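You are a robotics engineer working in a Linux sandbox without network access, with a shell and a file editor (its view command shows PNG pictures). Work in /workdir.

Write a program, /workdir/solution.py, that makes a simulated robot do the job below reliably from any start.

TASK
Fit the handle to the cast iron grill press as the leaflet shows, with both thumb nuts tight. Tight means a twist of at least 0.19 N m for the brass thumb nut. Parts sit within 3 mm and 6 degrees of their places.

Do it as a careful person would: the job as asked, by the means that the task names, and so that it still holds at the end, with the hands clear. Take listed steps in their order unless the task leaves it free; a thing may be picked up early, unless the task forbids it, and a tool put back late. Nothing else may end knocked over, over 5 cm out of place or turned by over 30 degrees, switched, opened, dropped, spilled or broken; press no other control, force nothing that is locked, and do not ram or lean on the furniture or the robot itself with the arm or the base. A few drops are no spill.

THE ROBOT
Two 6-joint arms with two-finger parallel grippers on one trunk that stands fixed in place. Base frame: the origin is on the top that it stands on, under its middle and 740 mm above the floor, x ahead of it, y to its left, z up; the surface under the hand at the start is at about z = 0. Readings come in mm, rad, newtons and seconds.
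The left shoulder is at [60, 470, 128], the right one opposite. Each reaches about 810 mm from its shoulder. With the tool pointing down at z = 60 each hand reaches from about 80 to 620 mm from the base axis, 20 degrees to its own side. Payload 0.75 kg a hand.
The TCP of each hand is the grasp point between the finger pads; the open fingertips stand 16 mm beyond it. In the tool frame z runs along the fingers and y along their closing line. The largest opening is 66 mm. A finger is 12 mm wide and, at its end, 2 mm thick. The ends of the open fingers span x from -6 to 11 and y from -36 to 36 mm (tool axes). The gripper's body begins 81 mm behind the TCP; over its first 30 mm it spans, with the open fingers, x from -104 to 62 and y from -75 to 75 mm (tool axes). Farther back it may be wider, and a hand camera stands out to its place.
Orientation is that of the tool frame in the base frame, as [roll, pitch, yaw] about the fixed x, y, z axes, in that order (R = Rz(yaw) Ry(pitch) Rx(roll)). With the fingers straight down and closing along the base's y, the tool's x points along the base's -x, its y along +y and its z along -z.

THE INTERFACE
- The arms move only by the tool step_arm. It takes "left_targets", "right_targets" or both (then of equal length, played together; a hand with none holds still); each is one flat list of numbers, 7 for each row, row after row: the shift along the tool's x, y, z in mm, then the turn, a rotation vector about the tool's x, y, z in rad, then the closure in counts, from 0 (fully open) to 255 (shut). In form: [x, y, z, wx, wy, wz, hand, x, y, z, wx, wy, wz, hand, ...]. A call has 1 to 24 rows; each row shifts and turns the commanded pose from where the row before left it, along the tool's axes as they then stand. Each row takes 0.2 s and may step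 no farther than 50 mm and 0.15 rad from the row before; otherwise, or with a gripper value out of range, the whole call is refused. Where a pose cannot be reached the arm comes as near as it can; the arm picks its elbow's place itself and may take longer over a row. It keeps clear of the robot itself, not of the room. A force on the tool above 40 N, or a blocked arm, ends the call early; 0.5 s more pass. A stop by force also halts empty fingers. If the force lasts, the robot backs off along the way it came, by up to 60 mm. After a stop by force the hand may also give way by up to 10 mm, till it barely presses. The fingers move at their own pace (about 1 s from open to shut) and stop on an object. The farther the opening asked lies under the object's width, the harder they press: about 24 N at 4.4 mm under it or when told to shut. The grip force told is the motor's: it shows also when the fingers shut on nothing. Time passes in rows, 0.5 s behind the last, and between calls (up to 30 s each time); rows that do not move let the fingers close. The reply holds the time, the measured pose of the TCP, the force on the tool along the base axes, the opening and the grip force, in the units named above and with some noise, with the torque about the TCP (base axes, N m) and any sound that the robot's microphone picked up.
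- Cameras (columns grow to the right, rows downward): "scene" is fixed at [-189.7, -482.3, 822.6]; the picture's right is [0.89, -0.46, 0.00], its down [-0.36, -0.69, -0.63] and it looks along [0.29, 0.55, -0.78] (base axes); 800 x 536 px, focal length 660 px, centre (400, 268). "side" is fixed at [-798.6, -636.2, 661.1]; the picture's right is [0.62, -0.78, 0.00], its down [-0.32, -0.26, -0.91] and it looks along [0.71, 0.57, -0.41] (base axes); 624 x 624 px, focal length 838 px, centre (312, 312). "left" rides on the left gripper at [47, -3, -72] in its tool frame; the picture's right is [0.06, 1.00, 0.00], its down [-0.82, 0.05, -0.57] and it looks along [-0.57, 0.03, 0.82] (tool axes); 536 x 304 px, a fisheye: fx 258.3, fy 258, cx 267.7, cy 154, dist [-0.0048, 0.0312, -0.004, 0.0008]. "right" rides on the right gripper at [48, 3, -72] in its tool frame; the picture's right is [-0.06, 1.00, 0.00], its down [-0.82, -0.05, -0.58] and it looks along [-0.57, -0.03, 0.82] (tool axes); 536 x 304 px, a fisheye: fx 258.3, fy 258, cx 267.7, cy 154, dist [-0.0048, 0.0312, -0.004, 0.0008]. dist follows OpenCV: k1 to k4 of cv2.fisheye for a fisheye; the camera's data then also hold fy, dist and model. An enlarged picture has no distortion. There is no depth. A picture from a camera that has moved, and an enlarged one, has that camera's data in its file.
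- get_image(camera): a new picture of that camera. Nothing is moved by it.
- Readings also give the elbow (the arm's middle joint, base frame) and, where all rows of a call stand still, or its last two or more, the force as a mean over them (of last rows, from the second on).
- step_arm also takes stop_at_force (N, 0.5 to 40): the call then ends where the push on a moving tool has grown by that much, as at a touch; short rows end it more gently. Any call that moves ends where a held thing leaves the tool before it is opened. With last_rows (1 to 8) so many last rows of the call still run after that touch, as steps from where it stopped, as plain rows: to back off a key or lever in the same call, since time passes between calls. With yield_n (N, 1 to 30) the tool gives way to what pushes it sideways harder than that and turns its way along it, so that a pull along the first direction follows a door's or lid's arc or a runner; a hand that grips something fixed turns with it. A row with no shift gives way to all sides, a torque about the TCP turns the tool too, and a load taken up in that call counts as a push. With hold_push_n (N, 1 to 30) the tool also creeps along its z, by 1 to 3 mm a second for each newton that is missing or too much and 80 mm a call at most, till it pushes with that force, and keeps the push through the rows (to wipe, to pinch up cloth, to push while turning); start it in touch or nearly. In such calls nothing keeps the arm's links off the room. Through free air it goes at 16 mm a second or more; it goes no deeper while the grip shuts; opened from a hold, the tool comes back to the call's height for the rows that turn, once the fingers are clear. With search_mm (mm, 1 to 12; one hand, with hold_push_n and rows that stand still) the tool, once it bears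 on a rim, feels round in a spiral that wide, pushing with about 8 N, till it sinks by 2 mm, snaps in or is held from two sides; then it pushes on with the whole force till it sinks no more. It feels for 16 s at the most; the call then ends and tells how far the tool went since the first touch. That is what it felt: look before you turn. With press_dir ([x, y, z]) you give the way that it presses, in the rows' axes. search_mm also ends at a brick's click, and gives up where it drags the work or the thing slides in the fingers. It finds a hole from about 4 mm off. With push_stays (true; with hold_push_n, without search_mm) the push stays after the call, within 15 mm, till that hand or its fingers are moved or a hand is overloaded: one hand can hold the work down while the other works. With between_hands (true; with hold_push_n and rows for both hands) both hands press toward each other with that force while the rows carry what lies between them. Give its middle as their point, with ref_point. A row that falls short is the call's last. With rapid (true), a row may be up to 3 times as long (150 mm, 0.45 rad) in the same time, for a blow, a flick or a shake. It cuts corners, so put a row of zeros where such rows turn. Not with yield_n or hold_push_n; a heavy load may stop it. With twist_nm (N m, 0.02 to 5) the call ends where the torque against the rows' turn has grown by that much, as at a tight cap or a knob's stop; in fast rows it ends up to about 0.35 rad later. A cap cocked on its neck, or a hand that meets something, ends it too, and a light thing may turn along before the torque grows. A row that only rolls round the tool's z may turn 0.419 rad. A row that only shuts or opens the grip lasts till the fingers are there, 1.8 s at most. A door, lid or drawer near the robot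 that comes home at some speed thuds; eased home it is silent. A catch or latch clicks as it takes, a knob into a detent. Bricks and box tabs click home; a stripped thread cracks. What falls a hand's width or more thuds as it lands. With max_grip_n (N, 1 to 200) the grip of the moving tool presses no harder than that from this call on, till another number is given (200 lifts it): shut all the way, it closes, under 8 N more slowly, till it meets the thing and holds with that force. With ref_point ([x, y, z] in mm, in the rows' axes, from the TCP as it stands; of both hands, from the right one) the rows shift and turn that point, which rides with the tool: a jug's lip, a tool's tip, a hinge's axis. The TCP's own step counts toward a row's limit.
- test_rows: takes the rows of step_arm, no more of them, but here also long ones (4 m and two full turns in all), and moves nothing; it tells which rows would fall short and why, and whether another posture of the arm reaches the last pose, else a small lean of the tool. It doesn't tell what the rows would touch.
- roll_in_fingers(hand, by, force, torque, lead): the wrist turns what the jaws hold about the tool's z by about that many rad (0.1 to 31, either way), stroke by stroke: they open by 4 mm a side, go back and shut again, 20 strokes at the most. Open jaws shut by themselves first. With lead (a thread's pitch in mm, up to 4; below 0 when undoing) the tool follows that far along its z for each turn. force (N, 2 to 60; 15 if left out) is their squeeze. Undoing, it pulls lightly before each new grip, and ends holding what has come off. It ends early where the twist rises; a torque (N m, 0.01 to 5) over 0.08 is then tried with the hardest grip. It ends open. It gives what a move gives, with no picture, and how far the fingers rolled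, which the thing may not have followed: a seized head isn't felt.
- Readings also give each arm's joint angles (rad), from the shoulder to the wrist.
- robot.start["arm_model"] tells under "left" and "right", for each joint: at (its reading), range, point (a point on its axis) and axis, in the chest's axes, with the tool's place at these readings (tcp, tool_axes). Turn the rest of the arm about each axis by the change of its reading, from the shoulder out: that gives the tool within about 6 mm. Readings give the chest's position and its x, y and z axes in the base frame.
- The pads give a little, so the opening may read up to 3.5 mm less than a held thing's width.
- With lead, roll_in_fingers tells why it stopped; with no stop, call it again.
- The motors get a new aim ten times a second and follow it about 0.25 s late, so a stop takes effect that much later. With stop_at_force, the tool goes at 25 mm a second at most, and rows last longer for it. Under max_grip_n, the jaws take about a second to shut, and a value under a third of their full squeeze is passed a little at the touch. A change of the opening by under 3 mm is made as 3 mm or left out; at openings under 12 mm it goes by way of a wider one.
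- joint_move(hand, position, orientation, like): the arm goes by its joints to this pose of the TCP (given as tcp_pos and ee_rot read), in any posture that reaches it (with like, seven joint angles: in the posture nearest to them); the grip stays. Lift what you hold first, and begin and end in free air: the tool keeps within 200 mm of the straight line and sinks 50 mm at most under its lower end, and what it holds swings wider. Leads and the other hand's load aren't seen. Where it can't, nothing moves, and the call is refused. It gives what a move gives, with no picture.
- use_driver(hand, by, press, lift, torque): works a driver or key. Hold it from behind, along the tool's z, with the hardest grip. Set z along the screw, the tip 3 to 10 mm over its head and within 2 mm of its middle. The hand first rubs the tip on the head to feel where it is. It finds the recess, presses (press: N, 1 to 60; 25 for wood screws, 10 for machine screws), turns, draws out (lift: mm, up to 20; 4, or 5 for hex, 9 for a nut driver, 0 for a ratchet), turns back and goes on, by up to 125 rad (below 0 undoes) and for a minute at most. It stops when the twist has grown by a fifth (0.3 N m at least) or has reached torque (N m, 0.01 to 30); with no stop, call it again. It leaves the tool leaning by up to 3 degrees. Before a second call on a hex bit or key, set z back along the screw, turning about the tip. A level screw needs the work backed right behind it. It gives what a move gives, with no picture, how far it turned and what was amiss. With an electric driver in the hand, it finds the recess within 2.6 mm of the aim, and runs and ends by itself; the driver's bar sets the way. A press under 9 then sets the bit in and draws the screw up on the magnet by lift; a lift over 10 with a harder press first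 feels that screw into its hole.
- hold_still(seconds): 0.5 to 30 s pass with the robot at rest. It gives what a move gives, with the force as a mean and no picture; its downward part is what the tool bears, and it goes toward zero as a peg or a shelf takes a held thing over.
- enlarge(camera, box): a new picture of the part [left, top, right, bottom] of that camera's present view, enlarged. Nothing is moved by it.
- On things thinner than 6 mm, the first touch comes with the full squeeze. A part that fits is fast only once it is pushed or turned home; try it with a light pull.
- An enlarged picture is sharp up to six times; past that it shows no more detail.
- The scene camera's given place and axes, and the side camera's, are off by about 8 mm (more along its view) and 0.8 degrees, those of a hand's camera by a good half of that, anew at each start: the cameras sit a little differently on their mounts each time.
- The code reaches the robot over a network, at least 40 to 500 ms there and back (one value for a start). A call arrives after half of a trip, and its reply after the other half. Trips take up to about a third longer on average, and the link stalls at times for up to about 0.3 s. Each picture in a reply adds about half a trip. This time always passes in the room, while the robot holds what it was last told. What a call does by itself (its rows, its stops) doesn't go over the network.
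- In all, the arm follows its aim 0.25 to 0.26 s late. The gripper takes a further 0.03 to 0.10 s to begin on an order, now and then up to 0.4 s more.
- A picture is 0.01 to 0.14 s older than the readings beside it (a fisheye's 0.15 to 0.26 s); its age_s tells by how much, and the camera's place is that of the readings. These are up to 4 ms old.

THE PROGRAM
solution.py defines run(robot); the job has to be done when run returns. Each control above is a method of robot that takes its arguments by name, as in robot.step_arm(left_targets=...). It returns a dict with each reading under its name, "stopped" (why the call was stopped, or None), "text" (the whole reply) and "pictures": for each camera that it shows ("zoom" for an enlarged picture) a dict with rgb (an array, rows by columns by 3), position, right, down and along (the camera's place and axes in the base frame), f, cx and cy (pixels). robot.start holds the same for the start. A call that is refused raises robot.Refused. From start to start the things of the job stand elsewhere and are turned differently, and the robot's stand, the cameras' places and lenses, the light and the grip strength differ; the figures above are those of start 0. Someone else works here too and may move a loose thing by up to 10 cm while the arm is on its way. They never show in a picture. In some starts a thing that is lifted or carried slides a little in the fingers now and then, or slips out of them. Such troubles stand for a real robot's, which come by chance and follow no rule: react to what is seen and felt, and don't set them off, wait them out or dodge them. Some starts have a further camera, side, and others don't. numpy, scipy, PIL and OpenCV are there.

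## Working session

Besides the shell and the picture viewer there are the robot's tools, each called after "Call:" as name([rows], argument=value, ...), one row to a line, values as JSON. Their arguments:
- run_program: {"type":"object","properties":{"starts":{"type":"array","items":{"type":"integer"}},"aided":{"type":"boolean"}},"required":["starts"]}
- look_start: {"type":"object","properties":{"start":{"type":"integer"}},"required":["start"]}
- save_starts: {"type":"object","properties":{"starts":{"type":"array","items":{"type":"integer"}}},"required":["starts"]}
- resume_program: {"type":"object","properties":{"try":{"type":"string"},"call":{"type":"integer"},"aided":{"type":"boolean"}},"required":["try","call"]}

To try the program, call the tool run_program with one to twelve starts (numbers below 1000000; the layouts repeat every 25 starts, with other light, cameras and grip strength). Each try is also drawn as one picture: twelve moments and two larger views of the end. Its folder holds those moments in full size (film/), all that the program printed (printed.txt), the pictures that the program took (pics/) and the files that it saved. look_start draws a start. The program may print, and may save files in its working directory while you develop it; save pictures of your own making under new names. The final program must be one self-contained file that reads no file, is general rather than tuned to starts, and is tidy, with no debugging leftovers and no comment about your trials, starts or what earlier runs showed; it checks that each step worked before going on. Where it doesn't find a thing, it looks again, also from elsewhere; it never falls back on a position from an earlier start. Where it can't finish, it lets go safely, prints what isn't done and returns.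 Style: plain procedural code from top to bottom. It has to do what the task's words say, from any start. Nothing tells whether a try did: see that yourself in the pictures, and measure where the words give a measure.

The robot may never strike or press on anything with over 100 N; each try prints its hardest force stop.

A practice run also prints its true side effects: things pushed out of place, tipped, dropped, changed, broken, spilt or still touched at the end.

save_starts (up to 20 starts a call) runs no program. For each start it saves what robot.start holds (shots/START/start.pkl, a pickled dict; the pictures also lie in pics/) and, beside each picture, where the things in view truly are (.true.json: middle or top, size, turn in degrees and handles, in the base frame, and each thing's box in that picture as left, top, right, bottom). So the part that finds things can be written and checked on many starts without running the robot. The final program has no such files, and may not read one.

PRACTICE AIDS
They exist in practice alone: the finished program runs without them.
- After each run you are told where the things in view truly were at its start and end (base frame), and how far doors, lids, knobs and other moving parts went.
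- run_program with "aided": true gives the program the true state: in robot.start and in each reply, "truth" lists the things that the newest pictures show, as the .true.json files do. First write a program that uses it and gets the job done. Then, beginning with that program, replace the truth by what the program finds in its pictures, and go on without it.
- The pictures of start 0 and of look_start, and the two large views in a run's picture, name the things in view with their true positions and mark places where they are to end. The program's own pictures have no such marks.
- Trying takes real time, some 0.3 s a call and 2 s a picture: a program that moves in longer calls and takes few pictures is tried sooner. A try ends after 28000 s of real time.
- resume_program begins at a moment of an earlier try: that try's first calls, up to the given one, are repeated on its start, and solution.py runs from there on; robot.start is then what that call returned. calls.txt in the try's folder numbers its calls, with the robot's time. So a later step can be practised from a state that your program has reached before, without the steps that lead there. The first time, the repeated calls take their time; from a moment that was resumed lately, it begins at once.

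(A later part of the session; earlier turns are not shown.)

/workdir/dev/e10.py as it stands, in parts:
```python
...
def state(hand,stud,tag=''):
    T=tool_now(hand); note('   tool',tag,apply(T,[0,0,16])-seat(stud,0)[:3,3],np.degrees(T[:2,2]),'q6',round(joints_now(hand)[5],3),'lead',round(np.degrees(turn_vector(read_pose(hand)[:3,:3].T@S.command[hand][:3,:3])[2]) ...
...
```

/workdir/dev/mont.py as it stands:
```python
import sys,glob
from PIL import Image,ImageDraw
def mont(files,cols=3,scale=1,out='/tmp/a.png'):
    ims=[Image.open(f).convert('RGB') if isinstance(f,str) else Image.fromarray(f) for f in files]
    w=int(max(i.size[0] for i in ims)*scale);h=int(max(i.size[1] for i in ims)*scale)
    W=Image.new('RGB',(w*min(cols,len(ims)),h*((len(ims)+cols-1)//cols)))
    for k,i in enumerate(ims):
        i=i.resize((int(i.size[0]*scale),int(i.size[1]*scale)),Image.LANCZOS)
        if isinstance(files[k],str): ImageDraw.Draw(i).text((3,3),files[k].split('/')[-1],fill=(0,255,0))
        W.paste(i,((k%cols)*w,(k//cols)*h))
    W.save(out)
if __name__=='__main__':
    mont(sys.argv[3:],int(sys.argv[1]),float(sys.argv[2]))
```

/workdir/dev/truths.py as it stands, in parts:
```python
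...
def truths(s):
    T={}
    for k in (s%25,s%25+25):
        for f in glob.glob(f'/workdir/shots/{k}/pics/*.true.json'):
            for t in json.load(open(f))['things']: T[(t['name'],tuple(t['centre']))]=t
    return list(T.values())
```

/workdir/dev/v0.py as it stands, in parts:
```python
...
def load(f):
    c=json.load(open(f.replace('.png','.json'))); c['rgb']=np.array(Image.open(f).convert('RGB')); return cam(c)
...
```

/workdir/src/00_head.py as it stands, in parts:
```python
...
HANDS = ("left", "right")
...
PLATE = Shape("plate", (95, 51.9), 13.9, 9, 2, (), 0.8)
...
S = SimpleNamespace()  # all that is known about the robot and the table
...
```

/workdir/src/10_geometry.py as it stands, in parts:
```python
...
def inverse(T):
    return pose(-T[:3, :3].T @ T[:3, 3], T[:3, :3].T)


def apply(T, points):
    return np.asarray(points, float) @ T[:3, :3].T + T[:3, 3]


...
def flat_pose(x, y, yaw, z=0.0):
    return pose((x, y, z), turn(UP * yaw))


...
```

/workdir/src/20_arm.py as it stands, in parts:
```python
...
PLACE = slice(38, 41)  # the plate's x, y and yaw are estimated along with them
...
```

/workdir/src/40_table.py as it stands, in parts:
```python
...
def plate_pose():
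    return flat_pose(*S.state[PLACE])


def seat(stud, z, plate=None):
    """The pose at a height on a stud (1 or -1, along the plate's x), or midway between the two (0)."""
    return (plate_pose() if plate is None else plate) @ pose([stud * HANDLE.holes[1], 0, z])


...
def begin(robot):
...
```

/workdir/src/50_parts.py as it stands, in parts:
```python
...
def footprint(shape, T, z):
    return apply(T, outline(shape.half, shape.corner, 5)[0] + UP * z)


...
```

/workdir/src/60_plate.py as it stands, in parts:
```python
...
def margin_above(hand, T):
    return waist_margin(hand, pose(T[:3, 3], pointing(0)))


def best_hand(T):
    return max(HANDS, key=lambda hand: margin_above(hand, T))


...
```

```bash
cd /workdir && cat src/60_plate.py src/70_job.py dev/e12.py dev/log.py dev/mk.sh
```

```text
# ---------------------------------------------------------------- the plate

def find_plate(hand):
    """Look for the plate from farther off, wherever it now is."""
    for yaw, distance in ((10, 300), (-50, 330), (60, 380)):
        forget(PLACE, (100, 100, 1))
        go_to_look(hand, plate_pose()[:3, 3], SIDE[hand] * yaw * DEG, 20 * DEG, distance)
        view = take(hand)
        if any(fit_plate(view, place, 40) for place in spot_plate(view)):
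            return
    raise Unfinished("the plate was not found again")


def look_at_stud(hand, stud, tool):
    """Measure the plate from just above a stud, with the tool turned as it is to be."""
    go_to_look(hand, seat(stud, STUD_TOP)[:3, 3], *yaw_and_lean(tool), 150, ahead=12)
    return fit_plate(take(hand), S.state[PLACE])


def sight(hand, studs, tool):
    """Measure the plate and these studs' tips."""
    forget(PLACE, (2, 2, 0.5 * DEG))
    for stud in studs:
        look_at_stud(hand, stud, tool)
        if not fit_stud(hand, stud):
            find_plate(hand)
            raise Mishap("a stud is not where it was")


def margin_above(hand, T):
    return waist_margin(hand, pose(T[:3, 3], pointing(0)))


def best_hand(T):
    return max(HANDS, key=lambda hand: margin_above(hand, T))


def shortfall(stud):
    """By how many mm a stud stands too near the robot for the nut to be turned and the handle to be set."""
    T = seat(stud, 0)
    return max(6 - margin_above(best_hand(T), T), -10 - margin_above("left", seat(0, 0)))


def plan_pull(stud, origin):
    """How far a stud should and may be pulled ahead, and the plate's place after that."""
    place, blocks = S.state[PLACE], things(plate=False)
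    for length in range(int(np.clip(shortfall(stud) + 3, 0, 36)) + 1):
        lever = -stud * HANDLE.holes[1] * np.sin(place[2])
        across = np.array([-np.sin(place[2]), np.cos(place[2])])
        spin = lever / (HANDLE.holes[1] ** 2 + PLATE_GYRATION ** 2)
        after = place + np.r_[[1, 0] - spin * stud * HANDLE.holes[1] * across, spin]
        room = [distances(footprint(PLATE, flat_pose(*p), 4), blocks).min() for p in (place, after)]
        if (room[1] < min(room[0], 6) or np.hypot(*(after - origin)[:2]) > 46
                or abs(after[2] - origin[2]) > max(16 * DEG, abs(place[2] - origin[2]))):
            break
        place = after
    return length, place


def pull(stud, length):
    """Take a stud in the fingers and slide it ahead on the table."""
    hand, blocks = best_hand(seat(stud, 0)), obstacles() + [leaflet_block(nearer=length)]

    def best_stance():
        ways = [(stance(hand, STUD, seat(stud, 0), grip, blocks, (9,)), cost)
                for grip, cost in grips(STUD, range(-30, 31, 6))]
        return max(ways, key=lambda choice: choice[0].merit - choice[1])[0]

    way = best_stance()
    if way.room < 0:
        return
    grip = inverse(seat(stud, 0)) @ way.tool
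    sight(hand, (stud,), way.tool)
    tool = seat(stud, 0) @ grip
    note("pull", hand, stud, length, round(way.room, 1), np.degrees(yaw_and_lean(tool)))
    set_fingers(hand, way.gap)
    move(hand, shifted(tool, UP * 65), pace=10)
    settle(hand, shifted(tool, UP * 65), np.zeros(3), tolerances(1.5, 3, 1.5, 3), tries=3)
    if move(hand, tool, pace=8):
        set_fingers(hand, 0)
        if holds(hand, STUD):
            move(hand, shifted(tool, [length, 0, 0]), pace=2)
        note("  pulled", finger_gap(hand), pose_error(hand, shifted(tool, [length, 0, 0]), np.zeros(3))[:3], S.reply[hand + "_force"])
        set_fingers(hand, way.gap)
    climb(hand)
    find_plate(hand)


def bring_within_reach(origin):
    """Slide the plate ahead, a stud at a time and as little as will do, till the hands can work from above."""
    for _ in range(6):
        length, place, stud = max(((*plan_pull(stud, origin), stud) for stud in (1, -1)), key=lambda plan: plan[0])
        note("reach", [round(shortfall(s)) for s in (1, -1)], S.state[PLACE] - origin, length, stud, place - origin)
        if length < 8:
            return
        pull(stud, length)


# ---------------------------------------------------------------- setting parts over the studs

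def fine(shape):
    return tolerances(0.4, 1.8, 0.7, 3 if is_round(shape) else 0.4)


def has_slid(hand):
    """Measure the held part anew. Tells by how many mm it has moved in the fingers."""
    before = S.held[hand].pose
    measure_held(hand)
    return np.linalg.norm((S.held[hand].pose - before)[:3, 3])


def enter(hand, stud, yaw, aside):
    """Put the held part's holes on the studs' tips, aiming so far aside. False if it doesn't go down."""
    part = S.held[hand]

    def tool(height):
        return seat(stud, height) @ flat_pose(0, 0, yaw) @ pose([*aside, 0]) @ inverse(part.pose)

    move(hand, tool(STUD_TOP + 6), pace=7)
    for _ in range(3):
        miss = settle(hand, tool(STUD_TOP + 4), part.pose[:3, 3], fine(part.shape))
        note("settled", round(miss, 1), pose_error(hand, tool(STUD_TOP + 4), part.pose[:3, 3]) * [1, 1, 1, 57, 57, 57])
        if has_slid(hand) < 1:
            break
    nudge(hand, tool(NUT_REST), part.pose[:3, 3], fine(part.shape))
    slid = has_slid(hand)
    error = pose_error(hand, tool(NUT_REST), part.pose[:3, 3])
    note("entered", error * [1, 1, 1, 57, 57, 57], round(slid, 1), S.reply[hand + "_force"])
    return error[2] > -3.5 and np.hypot(*error[:2]) < 3


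def set_on(hand, stud, z):
    """Bring the held part over its stud or studs, and lower it to this height."""
    part = S.held[hand]
    way = stance(hand, part.shape, seat(stud, z), inverse(part.pose), obstacles(), (4.5,))
    note("over", round(way.room, 1), round(way.merit, 1), np.degrees(yaw_and_lean(way.tool)) if way.room > -99 else "")
    if way.room < -2:
        raise Mishap(f"the {part.shape.name} can't be brought to its place as it is held")
    sight(hand, (stud,) if stud else (1, -1), way.tool)
    measure_held(hand)

    def tool(height):
        return seat(stud, height) @ flat_pose(0, 0, way.yaw) @ inverse(part.pose)

    move(hand, tool(STUD_TOP + 20), pace=10)
    for aside in ((0, 0), (1.5, 0), (-1.5, 0), (0, 1.5), (0, -1.5)):
        if enter(hand, stud, way.yaw, aside):
            move(hand, tool(z), pace=4)
            note("lowered", pose_error(hand, tool(z), part.pose[:3, 3]) * [1, 1, 1, 57, 57, 57], S.reply[hand + "_force"])
            if pose_error(hand, tool(z), part.pose[:3, 3])[2] > -5:
                return
        rise(hand, STUD_TOP + 6 - (tool_now(hand) @ part.pose)[2, 3])
    raise Mishap(f"the {part.shape.name} did not go down over the stud")


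def seen_on(hand, shape, stud, z, spread=3):
    """The pose of a part that should sit at about this height on its stud or studs; None if it isn't seen there."""
    T = seat(stud, z)
    view = take_close(hand, apply(T, UP * shape.top), 1.2 * shape.half[0] + 20)
    fit = fit_part(view, view.log, shape, inverse(camera_pose(view)) @ T, (2, 2, spread, 0.01, 0.01, 0.5), 5)
    note("   on", shape.name, fit.x[:3] + UP * z, round(fit.share, 2), fit.count)
    return T @ fit.change if fit.share > 0.5 and fit.count > 25 and np.abs(fit.x[:3]).max() < 5 else None


def mount(hand, shape, stud, z):
    """Set a part over a stud, or over both, to rest at this height."""
    if hand not in S.held:
        fetch(hand, shape, seat(stud, z))
    set_on(hand, stud, z)
    let_go(hand)
    rise(hand, 45)
    if seen_on(hand, shape, stud, z) is None:
        note("NOT SEEN IN PLACE")


# ---------------------------------------------------------------- the nuts

def nut_grip(hand, centre, yaw):
    """The tool's pose round a nut with this middle, from straight above or as nearly so as the arm can."""
    for tilt in np.arange(0, 9, 0.5) * DEG:
        R = turn([0, tilt, 0]) @ pointing(yaw)
        tool = pose(np.r_[centre[:2], max(centre[2] + 7, NUT_SEAT + 8)] - R @ NUT_PADS, R)
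        if waist_margin(hand, tool) > 1.5:
            break
    return tool


def take_nut(hand, stud, z, spread):
    """Measure a nut between the open fingers, and shut them round its axis. Tells its height."""
    T = seen_on(hand, NUT, stud, z, spread)
    if T is None:
        raise Mishap("a nut is not where it was")
    S.state[PLACE][:2] += 0.5 * (T - seat(stud, 0))[:2, 3]
    tool = nut_grip(hand, T[:3, 3], yaw_and_lean(tool_now(hand))[0])
    miss = settle(hand, tool, NUT_PADS, tolerances(0.7, 1.2, 1.2, 10), tries=4)
    set_fingers(hand, 0)
    note("  took", round(miss, 1), pose_error(hand, tool, NUT_PADS) * [1, 1, 1, 57, 57, 57], finger_gap(hand))
    if not holds(hand, NUT):
        raise Mishap("the fingers did not shut on a nut as they should")
    return T[2, 3]


def release_nut(hand, wrist):
    """Open the fingers and turn the wrist back to this angle."""
    set_fingers(hand, NUT_GAP)
    if S.stopped:
        pin(hand)
    roll(hand, wrist - wrist_angle(hand))


def twisted(hand, by, pace, torque):
    """Turn the held nut on. True if the twist rose by this torque."""
    roll(hand, by, pace, twist_nm=torque)
    S.stopped = bool(S.reply["stopped"])
    return "torque grew" in S.reply["text"]


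def screw_down(stud):
    """Run a nut down its stud, stroke by stroke, and tighten it."""
    hand, z = best_hand(seat(stud, 0)), S.nut_height.get(stud, NUT_REST)
    tool = nut_grip(hand, seat(stud, z)[:3, 3], 0)
    forget(PLACE, (2, 2, 0.5 * DEG))
    if not look_at_stud(hand, stud, tool):
        find_plate(hand)
        look_at_stud(hand, stud, tool)
    set_fingers(hand, NUT_GAP)
    T = seen_on(hand, NUT, stud, z)
    if T is None:
        raise Mishap("a nut is not on its stud")
    tool = nut_grip(hand, T[:3, 3], 0)
    note("screw", hand, stud, np.degrees(yaw_and_lean(tool)))
    move(hand, shifted(tool, UP * 25), pace=10)
    settle(hand, shifted(tool, UP * 25), NUT_PADS, tolerances(1.2, 3, 1.5, 5), tries=4)
    move(hand, tool, pace=6)
    square = wrist_angle(hand)
    roll(hand, -STROKE / 2 - square)
    for _ in range(16):
        z = S.nut_height[stud] = take_nut(hand, stud, z, 1.5)
        if twisted(hand, STROKE, 0.41 if z > NUT_SEAT + 1.5 else 0.24, 0.14):
            break
        release_nut(hand, -STROKE / 2)
        z = max(z - STROKE / (2 * np.pi), NUT_SEAT)
    if z > NUT_SEAT + 2:
        raise Mishap("a nut does not run down its stud")
    for torque in (1.6 * TIGHT, 1.35 * TIGHT, 1.15 * TIGHT, 1.15 * TIGHT):
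        release_nut(hand, square - 0.5)
        take_nut(hand, stud, NUT_SEAT, 0.3)
        if twisted(hand, 1.15, 0.05, torque):
            note("TIGHT", torque)
            set_fingers(hand, NUT_GAP)
            return climb(hand)
    raise Mishap("a nut did not take the twist asked for")


# ---------------------------------------------------------------- the job

def persist(step, *arguments):
    for _ in range(6):
        try:
            return step(*arguments)
        except Mishap as mishap:
            trouble = mishap
            note("MISHAP", mishap)
            if S.working and S.working not in S.held:
                set_fingers(S.working, max(finger_gap(S.working), NUT_GAP))
    raise Unfinished(trouble)


def prepare():
    for hand in HANDS:
        park(hand)
    S.state[PLACE] = spot_plate(take("scene"))[0]
    forget(PLACE, (20, 20, 0.1))
    for hand in HANDS[::-1]:
        views = calibrate(hand)
        S.leaflet = find_leaflet(views)
        fit_fingers(hand)
        for spot in search_spots(hand)[:3]:
            look_over(hand, spot, 330)
STEPS=[('reach',lambda:persist(bring_within_reach,S.origin)),
 ('s1',lambda:persist(mount,'left',STANDOFF,1,STANDOFF_SEAT)),('s2',lambda:persist(mount,'left',STANDOFF,-1,STANDOFF_SEAT)),('h',lambda:persist(mount,'left',HANDLE,0,HANDLE_SEAT)),
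 ('n1',lambda:persist(mount,'right',NUT,1,NUT_REST)),('n2',lambda:persist(mount,'right',NUT,-1,NUT_REST)),
 ('t1',lambda:persist(screw_down,1)),('t2',lambda:persist(screw_down,-1))]
def run(robot):
    import traceback
    try:
        if 'arm_model' in robot.start and robot.start['time_s']<1:
            begin(robot); prepare(); S.origin=S.state[PLACE].copy(); S.next=0; checkpoint('prep')
        else: restore(robot)
        for name,step in STEPS[S.next:]:
            step(); S.next+=1; checkpoint(name)
        park(S.working); print('done')
    except Exception: note(traceback.format_exc()); print(traceback.format_exc()[-200:])
    save()


# ---------------------------------------------------------------- development only
import pickle, time
np.set_printoptions(precision=2,suppress=True,linewidth=170)
ODD=set(); LOG=[]; NOTES=open('notes.txt','w')
def note(*a): print('[%d %.0fs]'%(len(LOG),getattr(S,'reply',{}).get('time_s',0)),*a,file=NOTES,flush=True)
import faulthandler
WATCH=open('watchdog.txt','w')
_call=call
T0=time.time(); LIMIT=4000
faulthandler.dump_traceback_later(200,exit=True,file=WATCH)
def call(name,**k):
    if time.time()-T0>LIMIT or len(LOG)>2500:
        save(); raise SystemError('watchdog: too long')
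    faulthandler.dump_traceback_later(300,exit=True,file=WATCH)
    r=_call(name,**k)
    LOG.append(dict(n=len(LOG)+1,name=name,args=k,cmd={h:S.command[h].copy() for h in HANDS},state=S.state.copy(),r={a:b for a,b in r.items() if a!='pictures'},last={a:b for a,b in S.reply.items() if a not in('pictures','truth')}))
    if 'truth' in r:
        S.truth=r['truth']
        for t in r['truth']:
            if 'tray' not in t['name'] and 'leaflet' not in t['name'] and t['foot_top_z'][0]<30 and (t['tilt']>3 or t['foot_top_z'][0] not in(0,4,16)) and not S.held:
                key=(t['name'],tuple(t['centre']),t['tilt'])
                if key not in ODD: ODD.add(key); note('   TRUTH',t['name'],t['centre'],'yaw',t['yaw'],'tilt',t['tilt'],t['foot_top_z'])
    extra=[l for l in r['text'].split('\n') if l and not l.startswith(('time_s','left_','right_','chest')) and 'joints allow' not in l and l!='taken' and 'times; it has' not in l and name!='test_rows']
    if (extra or r['stopped']) and 'torque grew' not in r['text']: note('   <%s>'%name,extra,r['stopped'])
    return r
def save():
    pickle.dump(dict(log=LOG,start={a:b for a,b in S.robot.start.items() if a!='pictures'},mount=S.mount,state=S.state),open('log.pkl','wb'))
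def truth(name,things=None):
    return [t for t in (things or S.robot.start['truth']) if name in t['name'] and 'tray' not in t['name']]
def checkpoint(name):
    note('CHECKPOINT',name,'call',len(LOG)+N0[0])
    pickle.dump({k:([dict(shape=tuple(p.shape),rest={a:b for a,b in vars(p).items() if a!='shape'}) for p in v] if k=='loose' else {h:dict(shape=tuple(p.shape),rest={a:b for a,b in vars(p).items() if a!='shape'}) for h,p in v.items()} if k=='held' else v) for k,v in vars(S).items() if k not in('robot','reply')}|dict(n=len(LOG)+N0[0]),open('ck_%s.pkl'%name,'wb'))
N0=[0]
def restore(robot):
    import base64,zlib; S.reply=robot.start
    d=pickle.loads(zlib.decompress(base64.b64decode(CK))); N0[0]=d.pop('n'); sh={tuple(s):s for s in (STANDOFF,HANDLE,NUT)}
    mk=lambda p:SimpleNamespace(shape=[s for s in (STANDOFF,HANDLE,NUT) if s.name==p['shape'][0]][0],**p['rest'])
    d['loose']=[mk(p) for p in d['loose']]; d['held']={h:mk(p) for h,p in d['held'].items()}
    vars(S).update(d); S.robot=robot; S.reply=robot.start
#!/bin/bash
# usage: [CK=checkpoint.pkl] mk.sh experiment.py  -> solution.py with logging
cd /workdir; cat src/[0-9]*.py dev/log.py "$@" > solution.py
if [ -n "$CK" ]; then python3 -c "
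import pickle,base64,zlib,sys
d=pickle.load(open('$CK','rb'))
for v in d['lens'].values(): v.whole=None; v.log=v.log*0
print('CK=',repr(base64.b64encode(zlib.compress(pickle.dumps(d)))))" >> solution.py; fi
python3 -m py_compile solution.py && date
```

```bash
cd /workdir && cat src/30_pictures.py dev/mock.py dev/ck.py; ls runs | tail -20; ls shots | wc -l
```

```text
# ---------------------------------------------------------------- pictures

# One finger as its camera sees it, in the tool's frame, y from the pad outward.
FINGER_TIP = np.array([[12.3, 11.4, -4], [9.0, 0, 16.3], [-1.4, 0, 16.3], [-9.5, 2.05, -4]])
FINGER_SHADOW = np.array([[11, -1, 17.5], [-2, -1.5, 16.5], [-30, 6, -55], [-30, 20, -75], [15, 100, -62],
                          [21, 52, -36], [17, 25, -25], [15, 21, -20]])


def given_pose(picture):
    return from_axes(picture["position"], [picture["right"], picture["down"], picture["along"]])


def camera_on_tool(hand, state):
    error = state[SLOT[hand]][MOUNT]
    return pose(S.mount[hand][:3, 3] + error[:3], turn(error[3:]) @ S.mount[hand][:3, :3])


def camera_pose(view, state=None):
    if view.hand is None:
        return view.given
    state = S.state if state is None else state
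    return true_pose(view.hand, view.q, state) @ camera_on_tool(view.hand, state)


def pixels(view, points):
    """Where points, given in the camera's own frame, show in the picture."""
    off = np.hypot(points[..., 0], points[..., 1])[..., None] + 1e-9
    if view.dist is None:
        size = off / np.maximum(points[..., 2:], 1e-3)
    else:
        angle = np.minimum(np.arctan2(off, points[..., 2:]), 1.6)
        size = angle * np.polyval([*view.dist[::-1], 1], angle ** 2)
    return np.clip(points[..., :2] / off * size * view.focal + view.centre, -9999, 9999)


def project(view, points):
    return pixels(view, apply(inverse(camera_pose(view)), points))


def sample(image, uv):
    """The image's values at a grid of pixels; NaN outside it."""
    return cv2.remap(image, uv.astype(np.float32), None, cv2.INTER_LINEAR, borderValue=[np.nan] * 4)


def on_fingers(points, gap):
    """Points of one finger on both fingers."""
    return [(points + [0, gap / 2, 0]) * [1, side, 1] for side in (1, -1)]


def blank_out(view, corners):
    """Mark as unseen what lies behind a polygon given in the tool's frame."""
    border = np.linspace(corners, np.roll(corners, -1, 0), 8, axis=1).reshape(-1, 3)
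    uv = pixels(view, apply(inverse(camera_on_tool(view.hand, S.state)), border))
    view.log[cv2.fillPoly(np.zeros(view.log.shape[:2], np.uint8), [uv.astype(np.int32)], 1) > 0] = np.nan


def blank_out_part(view, part):
    points, normals = outline(part.shape.half, part.shape.corner, 5)
    low, high = (apply(part.pose, points + 1.5 * normals + UP * z) for z in (-1, part.shape.top + 1))
    for corners in (high, *np.stack([low, high, np.roll(high, 1, 0), np.roll(low, 1, 0)], 1)):
        blank_out(view, corners)


def shows(view, points):
    return np.isfinite(sample(view.log, project(view, points)[None])).all()


def make_view(picture, hand=None):
    view = SimpleNamespace(hand=hand, given=given_pose(picture), dist=picture.get("dist"),
                           focal=np.array([picture["f"], picture.get("fy", picture["f"])]),
                           centre=np.array([picture["cx"], picture["cy"]]) - 0.5)
    view.whole = np.log(cv2.GaussianBlur(picture["rgb"].astype(np.float32), (0, 0), 0.8) + 15)
    view.log = view.whole.copy()
    if hand:
        view.q = solve_joints(hand, view.given @ inverse(S.mount[hand]), joints_now(hand), true=False)[0]
        view.gap = finger_gap(hand)
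        for finger in on_fingers(FINGER_SHADOW, view.gap):
            blank_out(view, finger)
        if hand in S.held:
            blank_out_part(view, S.held[hand])
    return view


def take(camera):
    return make_view(call("get_image", camera=camera)["pictures"][camera], camera if camera in HANDS else None)


def take_close(hand, centre, radius):
    """An enlarged picture round a place, as far as the hand's camera sees it."""
    lens = S.lens[hand]
    seen = apply(inverse(tool_now(hand) @ camera_on_tool(hand, S.state)), centre)
    rows, columns = lens.log.shape[:2]
    half = int(np.clip(lens.focal[0] * np.arctan2(radius, np.linalg.norm(seen)), 45, rows / 2))
    u, v = np.clip(pixels(lens, seen), half, [columns - half, rows - half]).astype(int).tolist()
    reply = call("enlarge", camera=hand, box=[u - half, v - half, u + half, v + half])
    return make_view(reply["pictures"]["zoom"], hand)


def find_edges(image, uv, normals, reach, least):
    """The offsets along the normals at which the image changes most steeply, and which of them count.

    In a grey image only a rise counts, in a coloured one any change.
    """
    steps = np.arange(-reach - 3, reach + 3.1, 0.5)
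    profile = sample(image, uv[:, None] + normals[:, None] * steps[:, None])
    seen = np.isfinite(profile).reshape(len(uv), -1).all(1)
    linear = np.nan_to_num(np.exp(profile))
    slope, rise = linear[:, 6:-2] - linear[:, 2:-6], np.nan_to_num(profile[:, 8:] - profile[:, :-8])
    if image.ndim == 3:
        slope, rise = np.linalg.norm(slope, axis=2), np.linalg.norm(rise, axis=2) / np.sqrt(3)
    steps = steps[4:-4]
    peak = np.zeros(slope.shape, bool)
    peak[:, 1:-1] = (slope[:, 1:-1] >= slope[:, :-2]) & (slope[:, 1:-1] > slope[:, 2:])
    merit = np.minimum(rise, 5 * least) * (peak & (rise > least)) * np.exp(-(steps / reach) ** 2)
    k, i = np.clip(merit.argmax(1), 1, len(steps) - 2), np.arange(len(uv))
    a, b, c = slope[i, k - 1], slope[i, k], slope[i, k + 1]
    offsets = steps[k] + 0.25 * np.clip((a - c) / (a - 2 * b + c - 1e-9), -1, 1)
    return offsets, seen & (merit[i, k] > 0), seen


def stamp(image, points, values):
    """At each pixel, the sum of the image's values at the points round it, each times its own value."""
    half = int(np.abs(points[:, :2]).max()) + 1
    kernel = np.zeros((2 * half + 1,) * 2, np.float32)
    np.add.at(kernel, tuple(np.round(points[:, :2]).astype(int).T + half), values)
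    return cv2.filter2D(image, -1, kernel, borderType=cv2.BORDER_CONSTANT)


def grain(image, blur):
    """At each pixel, how clearly an edge runs along a row or column, and along a diagonal."""
    down, across = (np.nan_to_num(ndimage.gaussian_filter(image, (blur, blur, 0), order, truncate=2.5))
                    for order in ((1, 0, 0), (0, 1, 0)))
    power = (down ** 2 + across ** 2).sum(2) + 3 * (0.015 / blur) ** 2
    return (down ** 2 - across ** 2).sum(2) / power, 2 * (down * across).sum(2) / power


def match(grains, points, normals, weights):
    """At each pixel, how well edges at these rows and columns round it run along the image's own."""
    angles = 2 * np.arctan2(normals[:, 1], normals[:, 0])
    return stamp(grains[0], points, weights * np.cos(angles)) + stamp(grains[1], points, weights * np.sin(angles))


def slide_edges(image, uv, normals, reach):
    """The offsets along the normals by which the edges, shifted as one, fit best."""
    inside = ((uv > 0) & (uv < image.shape[1::-1])).all(1)
    if not inside.any():
        return np.zeros(len(uv)), inside, inside
    middle = uv[inside].mean(0)
    score = match(grain(np.atleast_3d(image), 1.5), (uv[inside] - middle)[:, ::-1], normals[inside, ::-1], 1)
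    shifts = np.dstack(np.indices(score.shape)[::-1]) - middle
    best = (score * np.clip(3 - 3 * np.linalg.norm(shifts, axis=2) / reach, 0, 1) ** 0.3).argmax()
    return normals @ shifts.reshape(-1, 2)[best], inside, inside


def fit_edges(view, image, edges, place, belief, spread, guess, reaches, least, noise=1.0, roam=0):
    """Fit a model's edges to the picture, from a guess of its numbers x that may be roam pixels off.

    place(x) is the model's pose in the camera's frame; belief and spread are the mean and covariance
    of x beforehand. Tells x, its new spread, and the share and count of seen points that lie on an edge.
    """
    x, sigma = np.array(guess, float), np.sqrt(np.diag(spread))
    prior = np.linalg.inv(spread / np.outer(sigma, sigma))
    for reach in (0, *reaches) if roam else reaches:
        uv, along = pixels(view, apply(place(x), edges)).transpose(1, 0, 2)
        normals = unit(along - uv)[:, ::-1] * [-1, 1]
        if reach:
            offsets, found, seen = find_edges(image, uv, normals, reach, least)
        else:
            offsets, found, seen = slide_edges(image, uv, normals, roam)
        J = np.array([((pixels(view, apply(place(x + 1e-3 * d), edges[:, 0])) - uv) * normals).sum(1) / 1e-3
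                      for d in np.diag(sigma)]).T
        step, width = np.zeros(len(x)), max(0.6 * noise, reach / 3) if reach else 3
        for softness in (3, 2, 1, 1, 1) if reach else (1000,):
            weight = found / (1 + ((offsets - J @ step) / (width * softness)) ** 2) ** 2 / max(noise, width) ** 2
            information = J.T @ (J * weight[:, None]) + prior
            step = np.linalg.solve(information, J.T @ (weight * offsets) + prior @ ((belief - x) / sigma))
        x = x + step * sigma
    count = (found & (np.abs(offsets - J @ step) < 1.2 * noise)).sum()
    change = (x - belief) / sigma
    return SimpleNamespace(x=x, spread=np.linalg.inv(information) * np.outer(sigma, sigma), count=count,
                           share=count / max(seen.sum(), 1), surprise=np.sqrt(change @ prior @ change))


def tone(image, shape):
    """A grey image in which a shape is darker than the table: the trays by their colour."""
    return image[..., 2] - image[..., 0] if shape.name == "tray" else image.mean(2)


def search(view, shape, centre, half):
    """Where a shape stands on the level through the centre: scores from 0 to 1 and poses, best first.

    Its edges have to run along edges of the picture, and its holes, or a solid shape as a whole, to be dark.
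    """
    step = np.clip(shape.half[0] / 33, 1, 3)
    axis = np.arange(-half, half, step)
    grid = np.dstack([*np.meshgrid(axis, axis, indexing="ij"), np.full((len(axis),) * 2, shape.top)]) + centre
    image = sample(view.log, project(view, grid))
    grains, grey, seen = grain(image, 1), np.nan_to_num(tone(image, shape)), np.float32(np.isfinite(image[..., 0]))
    points, normals = outline(shape.half, shape.corner, step)
    dark, light, weights = points - 6 * normals, points + 6 * normals, np.full(len(points), 1 / len(points))
    if shape.holes:
        ring = outline((1, 1), 1, step / HOLE)[0]
        dark, light, holes = (np.vstack([ring * r + [x, 0, 0] for x in shape.holes]) for r in (1.6, 5.6, HOLE - 0.2))
        weights = np.r_[0.6 * weights, np.full(len(holes), 0.4 / len(holes))]
        points, normals = np.vstack([points, holes]), np.vstack([normals] + [ring] * len(shape.holes))
    turns = 1 if is_round(shape) else int(np.pi * max(shape.half) / step / 1.5)
    best, yaws = np.zeros_like(grey), np.zeros_like(grey)
    for yaw in np.arange(turns) * np.pi / turns:
        R = turn(UP * yaw).T / step
        outer, inner = (stamp(grey, p @ R, 1) / (stamp(seen, p @ R, 1) + 0.01) for p in (light, dark))
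        score = match(grains, points @ R, normals @ R, weights) * np.clip((outer - inner) / shape.contrast, 0, 1)
        yaws[score > best] = yaw
        best = np.maximum(best, score)
    peaks = np.argwhere((best == ndimage.maximum_filter(best, int(20 / step))) & (best > 0.1))
    found = [(best[i, j], flat_pose(*grid[i, j, :2], yaws[i, j], centre[2])) for i, j in peaks]
    return sorted(found, key=lambda item: -item[0])


def part_edges(shape, seen):
    """The edges that show of a shape with this pose in the camera's frame; of a solid one, its silhouette."""
    points, normals = outline(shape.half, shape.corner, min(4, shape.half[1] / 6))
    near = ((inverse(seen)[:3, 3] - points) * normals).sum(1) > 0
    if not shape.holes:
        return rim(points, normals, np.where(near, shape.skirt, shape.top))
    ring = outline((1, 1), 1, 0.22)[0]
    return np.vstack([rim(points - BEVEL * normals, normals, shape.top), rim(points, normals, shape.top - BEVEL),
                      rim(points[near], normals[near], shape.skirt)]
                     + [rim(HOLE * ring + [x, 0, 0], ring, shape.top) for x in shape.holes])


def fit_part(view, image, shape, seen, spread, roam):
    """Fit a shape that is thought to have this pose in the camera's frame, but may be roam mm aside.

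    The spread is along and about its own axes (mm, degrees). The fit's change leads to its true pose.
    """
    top = pose(UP * shape.top)

    def change(x):
        return top @ pose(x[:3], turn(x[3:] * DEG)) @ inverse(top)

    scale = view.focal[0] / np.linalg.norm(apply(seen, UP * shape.top))
    fit = fit_edges(view, image if shape.holes else tone(image, shape), part_edges(shape, seen),
                    lambda x: seen @ change(x), np.zeros(6), np.diag(np.square(spread)), np.zeros(6),
                    (4, 3, 2, 2) if shape.holes else (14, 8, 4, 3), 0.04 if shape.holes else 0.15,
                    noise=max(1, 0.12 * scale), roam=roam * scale)
    fit.change = change(fit.x)
    return fit
"""A stand-in robot with ideal motion and stale pictures: catches crashes and endless loops before a real try."""
import sys,pickle,json,glob,os,numpy as np
from scipy.spatial.transform import Rotation as Rot
os.makedirs('/tmp/mock',exist_ok=True); os.chdir('/tmp/mock')
G={}; exec(compile(open('/workdir/solution.py').read(),'solution.py','exec'),G)
sys.path.insert(0,'/workdir/dev'); from truths import truths
class Robot:
    class Refused(Exception): pass
    def __init__(s,n):
        s.start=pickle.load(open(f'/workdir/shots/{n}/start.pkl','rb')); s.start['truth']=truths(n); s.r={k:v for k,v in s.start.items() if k!='pictures'}; s.n=0
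        s.T={h:G['pose'](s.start[h+'_tcp_pos'],Rot.from_euler('xyz',s.start[h+'_ee_rot']).as_matrix()) for h in G['HANDS']}
    def out(s,**k):
        s.n+=1; r=dict(s.r,text='',stopped=None,pictures={},**k); return r
    def step_arm(s,**k):
        for h in G['HANDS']:
            rows=np.reshape(k.get(h+'_targets',[]),(-1,7)); assert len(rows)<=24
            for row in rows:
                assert np.linalg.norm(row[:3])<=50 and (np.linalg.norm(row[3:6])<=0.15 or (abs(row[3:5]).max()<1e-9 and abs(row[5])<=.419)) and 0<=row[6]<=255,row
                s.T[h]=s.T[h]@G['pose'](row[:3],G['turn'](row[3:6])); s.r[h+'_finger_gap']=66*(1-row[6]/255)
                q=np.array(s.r[h+'_joint angles'])[G['JOINTS']]; q,e=G['solve_joints'](h,s.T[h],q,true=False)
                if e>1 or q[0]>1.338 or abs(q[5])>3.05: 
                    print('mock: out of reach',h,q.round(2),round(e,1)); s.bad=s.__dict__.get('bad',0)+1; assert s.bad<8
                s.r[h+'_joint angles']=list(np.insert(q,2,0))
            if len(rows):
                T=G['forward'](h,q-G['lag_at'](h,q)[0])[0]; s.r[h+'_tcp_pos']=list(T[:3,3]); s.r[h+'_ee_rot']=list(Rot.from_matrix(T[:3,:3]).as_euler('xyz'))
        r=s.out()
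        if 'twist_nm' in k and (k['twist_nm']>.2 or len(rows)>20): r.update(text='the torque grew',stopped='x')
        return r
    def pic(s,c):
        p=dict(s.start['pictures'][c])
        if c in s.T: T=s.T[c]@G['S'].mount[c]; p.update(position=T[:3,3],right=T[:3,0],down=T[:3,1],along=T[:3,2])
        return p
    def get_image(s,camera): return dict(text='',stopped=None,pictures={camera:s.pic(camera)},truth=s.start['truth'])
    def enlarge(s,camera,box): return dict(text='',stopped=None,pictures={'zoom':s.pic(camera)},truth=s.start['truth'])
    def joint_move(s,hand,position,orientation,like):
        s.T[hand]=G['pose'](position,Rot.from_euler('xyz',orientation).as_matrix()); return s.step_arm(**{hand+'_targets':[0]*6+[255*(1-min(66,s.r[hand+'_finger_gap'])/66)]})
    def __getattr__(s,name): return lambda **k:s.out()
import types
_fit=G['fit_edges']
def fit(*a,**k):
    f=_fit(*a,**k); return types.SimpleNamespace(x=np.array(a[4],float),spread=np.array(a[5]),share=1,count=99,surprise=0)
G['fit_edges']=fit
_spot=G['spot_plate']
G['spot_plate']=lambda v:_spot(v) if v.hand is None else [G['S'].state[38:].copy()]
TR=truths(int(sys.argv[1])); used=[]
def search(view,shape,centre,half,_s=G['search']):
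    if view.hand is None: return _s(view,shape,centre,half)
    S=G['S']; out=[]
    if shape.name=='tray': return [(0.9,G['flat_pose'](*t['centre'][:2],np.radians(t['yaw']))) for t in TR if 'tray' in t['name'] and t['size'][0]==2*shape.half[0]]
    if shape.name not in used:
        used.append(shape.name); seen=[]
        for t in TR:
            if shape.name in t['name'] and 'tray' not in t['name']: out.append((0.9,G['flat_pose'](*t['centre'][:2],np.radians(t['yaw']))))
        return out
    return [(0.9,p.pose) for p in S.loose if p.shape is shape]
G['search']=search
def leaflet(views):
    L=[t for t in TR if 'leaflet' in t['name']][0]; b=np.radians(L['yaw']+90)
    return G['flat_pose'](L['centre'][0]-96.5/np.cos(b),L['centre'][1],b)
G['find_leaflet']=leaflet
G['holds']=lambda h,s:True
_pp=G['plan_pull']; _pull=G['pull']
def pull(stud,length):
    p=_pp(stud,G['S'].origin)[1]; _pull(stud,length); G['S'].state[38:]=p
G['pull']=pull
r=Robot(int(sys.argv[1])); G['run'](r); print('mock ran to its end after',r.n,'moves')
import off; globals().update({k:v for k,v in off.__dict__.items() if not k.startswith('__')})
def load_ck(f):
    d=pickle.load(open(f,'rb')); d.pop('n')
    mk=lambda p:SimpleNamespace(shape=[s for s in (STANDOFF,HANDLE,NUT) if s.name==p['shape'][0]][0],**p['rest'])
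    d['loose']=[mk(p) for p in d['loose']]; d['held']={h:mk(p) for h,p in d['held'].items()}
    vars(S).update(d)
def rviews(run,ck):
    load_ck(ck); L=pickle.load(open(f'/workdir/runs/{run}/log.pkl','rb')); out={}; held=S.held; S.held={}
    ents=[e for e in L['log'] if e['name'] in('enlarge','get_image')]
    files=sorted((f for f in glob.glob(f'/workdir/runs/{run}/pics/*.png') if '/000_' not in f),key=lambda f:int(os.path.basename(f).split('_')[0]))[-len(ents):]
    for e,f in zip(ents,files):
        S.state=e['state']; S.reply=e['last']; h=e['args']['camera']; p=loadpic(f); v=make_view(p,h if h in HANDS else None); v.rgb=p['rgb']; v.state=e['state']; v.file=f; v.e=e; out[int(os.path.basename(f).split('_')[0])]=v
    S.state=L['state']; S.L=L; S.held=held
    return out
013_start114
013_start119
013_start121
013_start122
013_start124
014_start1
014_start12
015_start1
015_start12
016_start12
017_start12
018_start12
019_start12
020_start12
021_start202
021_start204
021_start207
021_start208
021_start217
021_start221
40
```

View /workdir/start0/pics/000_scene.png

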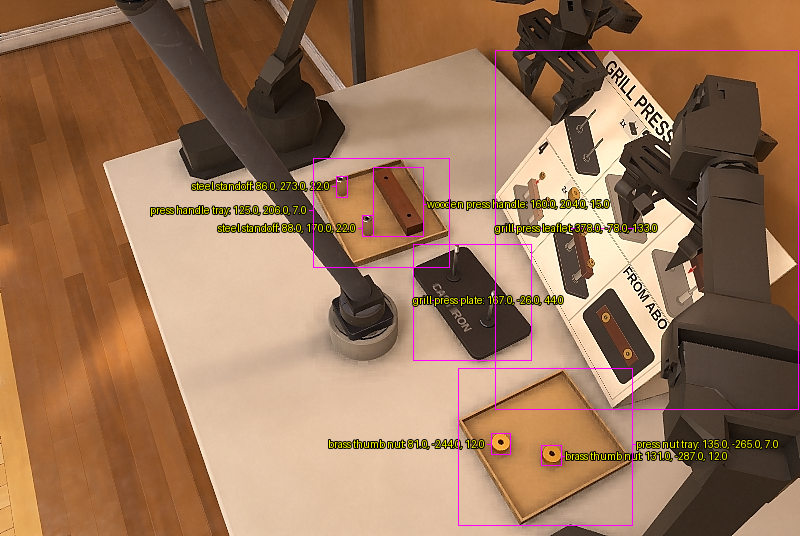

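```bash
cd /workdir && cat dev/off.py dev/truths.py; cat > /tmp/lay.py <<'E'
import sys; sys.path.insert(0,'/workdir/dev')
from ck import *
from truths import truths
class R: pass
for n in range(25):
    r=R(); r.start=pickle.load(open(f'/workdir/shots/{n}/start.pkl','rb')); begin(r)
    T={t['name']:t for t in truths(n)}
    p=T['grill press plate']; L=T['grill press leaflet']
    S.state[PLACE]=[*p['centre'][:2],np.radians(p['yaw'])]
    b=np.radians(L['yaw']+90); foot=np.array(L['centre'][:2])-96.5*np.array([np.cos(b),np.sin(b)])
    F=flat_pose(*foot,b); room=-apply(inverse(F),footprint(PLATE,plate_pose(),0))[:,0].max()
    print(n,p['centre'][:2],p['yaw'],'studs',[round(margin_above(best_hand(seat(s,0)),seat(s,0))) for s in (1,-1)],'mid L/R',[round(margin_above(h,seat(0,0))) for h in HANDS],'leaf',foot.round(),round(np.degrees(b)),'room',round(room),'shoulder',S.arm['left'].points[0].round())
print(L)
E
python3 /tmp/lay.py
```

```text
import glob,pickle,json,sys,types,os
import numpy as np
from PIL import Image
for f in sorted(glob.glob('/workdir/src/[0-9]*.py')): exec(compile(open(f).read(),f,'exec'))
from mont import mont
from truths import truths
np.set_printoptions(precision=2,suppress=True,linewidth=170)
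def note(*a): print(*a)
def offline(s):
    begin(types.SimpleNamespace(start=pickle.load(open(f'/workdir/shots/{s}/start.pkl','rb')) if isinstance(s,int) else s))
def loadpic(f):
    c=json.load(open(f.replace('.png','.json'))); c['rgb']=np.array(Image.open(f).convert('RGB')); return c
def views(run,final=False):
    """all pictures of a run as views, by file number; view.state is the estimate when it was taken"""
    L=pickle.load(open(f'/workdir/runs/{run}/log.pkl','rb')); st=dict(L['start'])
    st['pictures']={c:loadpic(f'/workdir/runs/{run}/pics/000_{c}.png') for c in ('left','right','scene')}; offline(st); out={}
    ents=[e for e in L['log'] if e['name'] in('enlarge','get_image')]; files=sorted((f for f in glob.glob(f'/workdir/runs/{run}/pics/*.png') if '/000_' not in f),key=lambda f:int(os.path.basename(f).split('_')[0]))
    for e,f in zip(ents,files):
        S.state=L['state'] if final else e['state']
        S.reply=e['last']; h=e['args']['camera']; p=loadpic(f); v=make_view(p,h if h in HANDS else None); v.rgb=p['rgb']; v.state=e['state']; v.file=f; v.e=e; out[int(os.path.basename(f).split('_')[0])]=v
    S.state=L['state']; S.L=L
    return out
def draw(v,T,edges,im=None,c=(0,255,0)):
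    im=v.rgb.copy() if im is None else im
    for p in pixels(v,apply(T,edges[:,0])): cv2.circle(im,(int(p[0]*16),int(p[1]*16)),10,c,-1,cv2.LINE_AA,4)
    return im
def masked(v):
    im=v.rgb.copy(); m=np.isnan(v.log[...,0]); im[m]=im[m]//2+np.array([0,0,100],np.uint8); return im
import json,glob,numpy as np
def truths(s):
    T={}
    for k in (s%25,s%25+25):
        for f in glob.glob(f'/workdir/shots/{k}/pics/*.true.json'):
            for t in json.load(open(f))['things']: T[(t['name'],tuple(t['centre']))]=t
    return list(T.values())
0 [167.0, -26.0] -88.0 studs [11, -5] mid L/R [-14, -2] leaf [283. -61.] -10 room 52 shoulder [ 60. 470. -48.]
1 [193.0, -34.0] -93.0 studs [34, 23] mid L/R [9, 25] leaf [285.  -3.] 3 room 33 shoulder [ 60. 470. -48.]
2 [137.0, -47.0] -89.0 studs [-14, -38] mid L/R [-49, -26] leaf [281.  -4.] -5 room 79 shoulder [ 60. 470. -48.]
3 [137.0, -65.0] -80.0 studs [-3, -41] mid L/R [-53, -22] leaf [262.  -2.] 3 room 66 shoulder [ 60. 470. -48.]
4 [118.0, -16.0] -91.0 studs [-41, -48] mid L/R [-60, -52] leaf [236.   1.] -4 room 60 shoulder [ 60. 470. -48.]
5 [142.0, 24.0] -91.0 studs [-28, -15] mid L/R [-27, -38] leaf [288. -81.] 3 room 83 shoulder [ 60. 470. -48.]
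6 [131.0, -61.0] -84.0 studs [-12, -45] mid L/R [-58, -29] leaf [256. -98.] -3 room 62 shoulder [ 60. 470. -48.]
7 [165.0, -45.0] -65.0 studs [31, -30] mid L/R [-21, 1] leaf [ 294. -106.] -4 room 46 shoulder [ 60. 470. -48.]
8 [148.0, -47.0] -106.0 studs [-17, -14] mid L/R [-38, -16] leaf [246. -73.] -1 room 26 shoulder [ 60. 470. -48.]
9 [167.0, -32.0] -95.0 studs [7, 0] mid L/R [-16, -1] leaf [ 287. -180.] 5 room 41 shoulder [ 60. 470. -48.]
10 [179.0, -51.0] -79.0 studs [36, -5] mid L/R [-9, 16] leaf [ 292. -159.] 8 room 41 shoulder [ 60. 470. -48.]
11 [138.0, -72.0] -97.0 studs [-14, -25] mid L/R [-54, -19] leaf [279. -63.] 5 room 73 shoulder [ 60. 470. -48.]
12 [208.0, -57.0] -71.0 studs [72, 19] mid L/R [18, 45] leaf [343. -45.] 1 room 60 shoulder [ 60. 470. -48.]
13 [144.0, -50.0] -86.0 studs [-4, -33] mid L/R [-43, -19] leaf [269.  14.] 2 room 72 shoulder [ 60. 470. -48.]
14 [175.0, -40.0] -119.0 studs [-4, 23] mid L/R [-10, 9] leaf [295. -35.] -1 room 34 shoulder [ 60. 470. -48.]
15 [140.0, -68.0] -80.0 studs [1, -38] mid L/R [-51, -18] leaf [280.  10.] 1 room 77 shoulder [ 60. 470. -48.]
16 [177.0, -34.0] -80.0 studs [29, -4] mid L/R [-7, 10] leaf [ 312. -139.] 5 room 66 shoulder [ 60. 470. -48.]
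17 [263.0, -32.0] 91.0 studs [88, 106] mid L/R [78, 93] leaf [ 384. -146.] -10 room 72 shoulder [ 60. 470. -48.]
18 [147.0, -53.0] -113.0 studs [-23, -7] mid L/R [-40, -15] leaf [ 295. -115.] 6 room 54 shoulder [ 60. 470. -48.]
19 [131.0, -44.0] -101.0 studs [-30, -34] mid L/R [-54, -33] leaf [ 283. -109.] 11 room 58 shoulder [ 60. 470. -48.]Traceback (most recent call last):
  File "/tmp/lay.py", line 8, in <module>
    p=T['grill press plate']; L=T['grill press leaflet']
                                ~^^^^^^^^^^^^^^^^^^^^^^^
KeyError: 'grill press leaflet'
```

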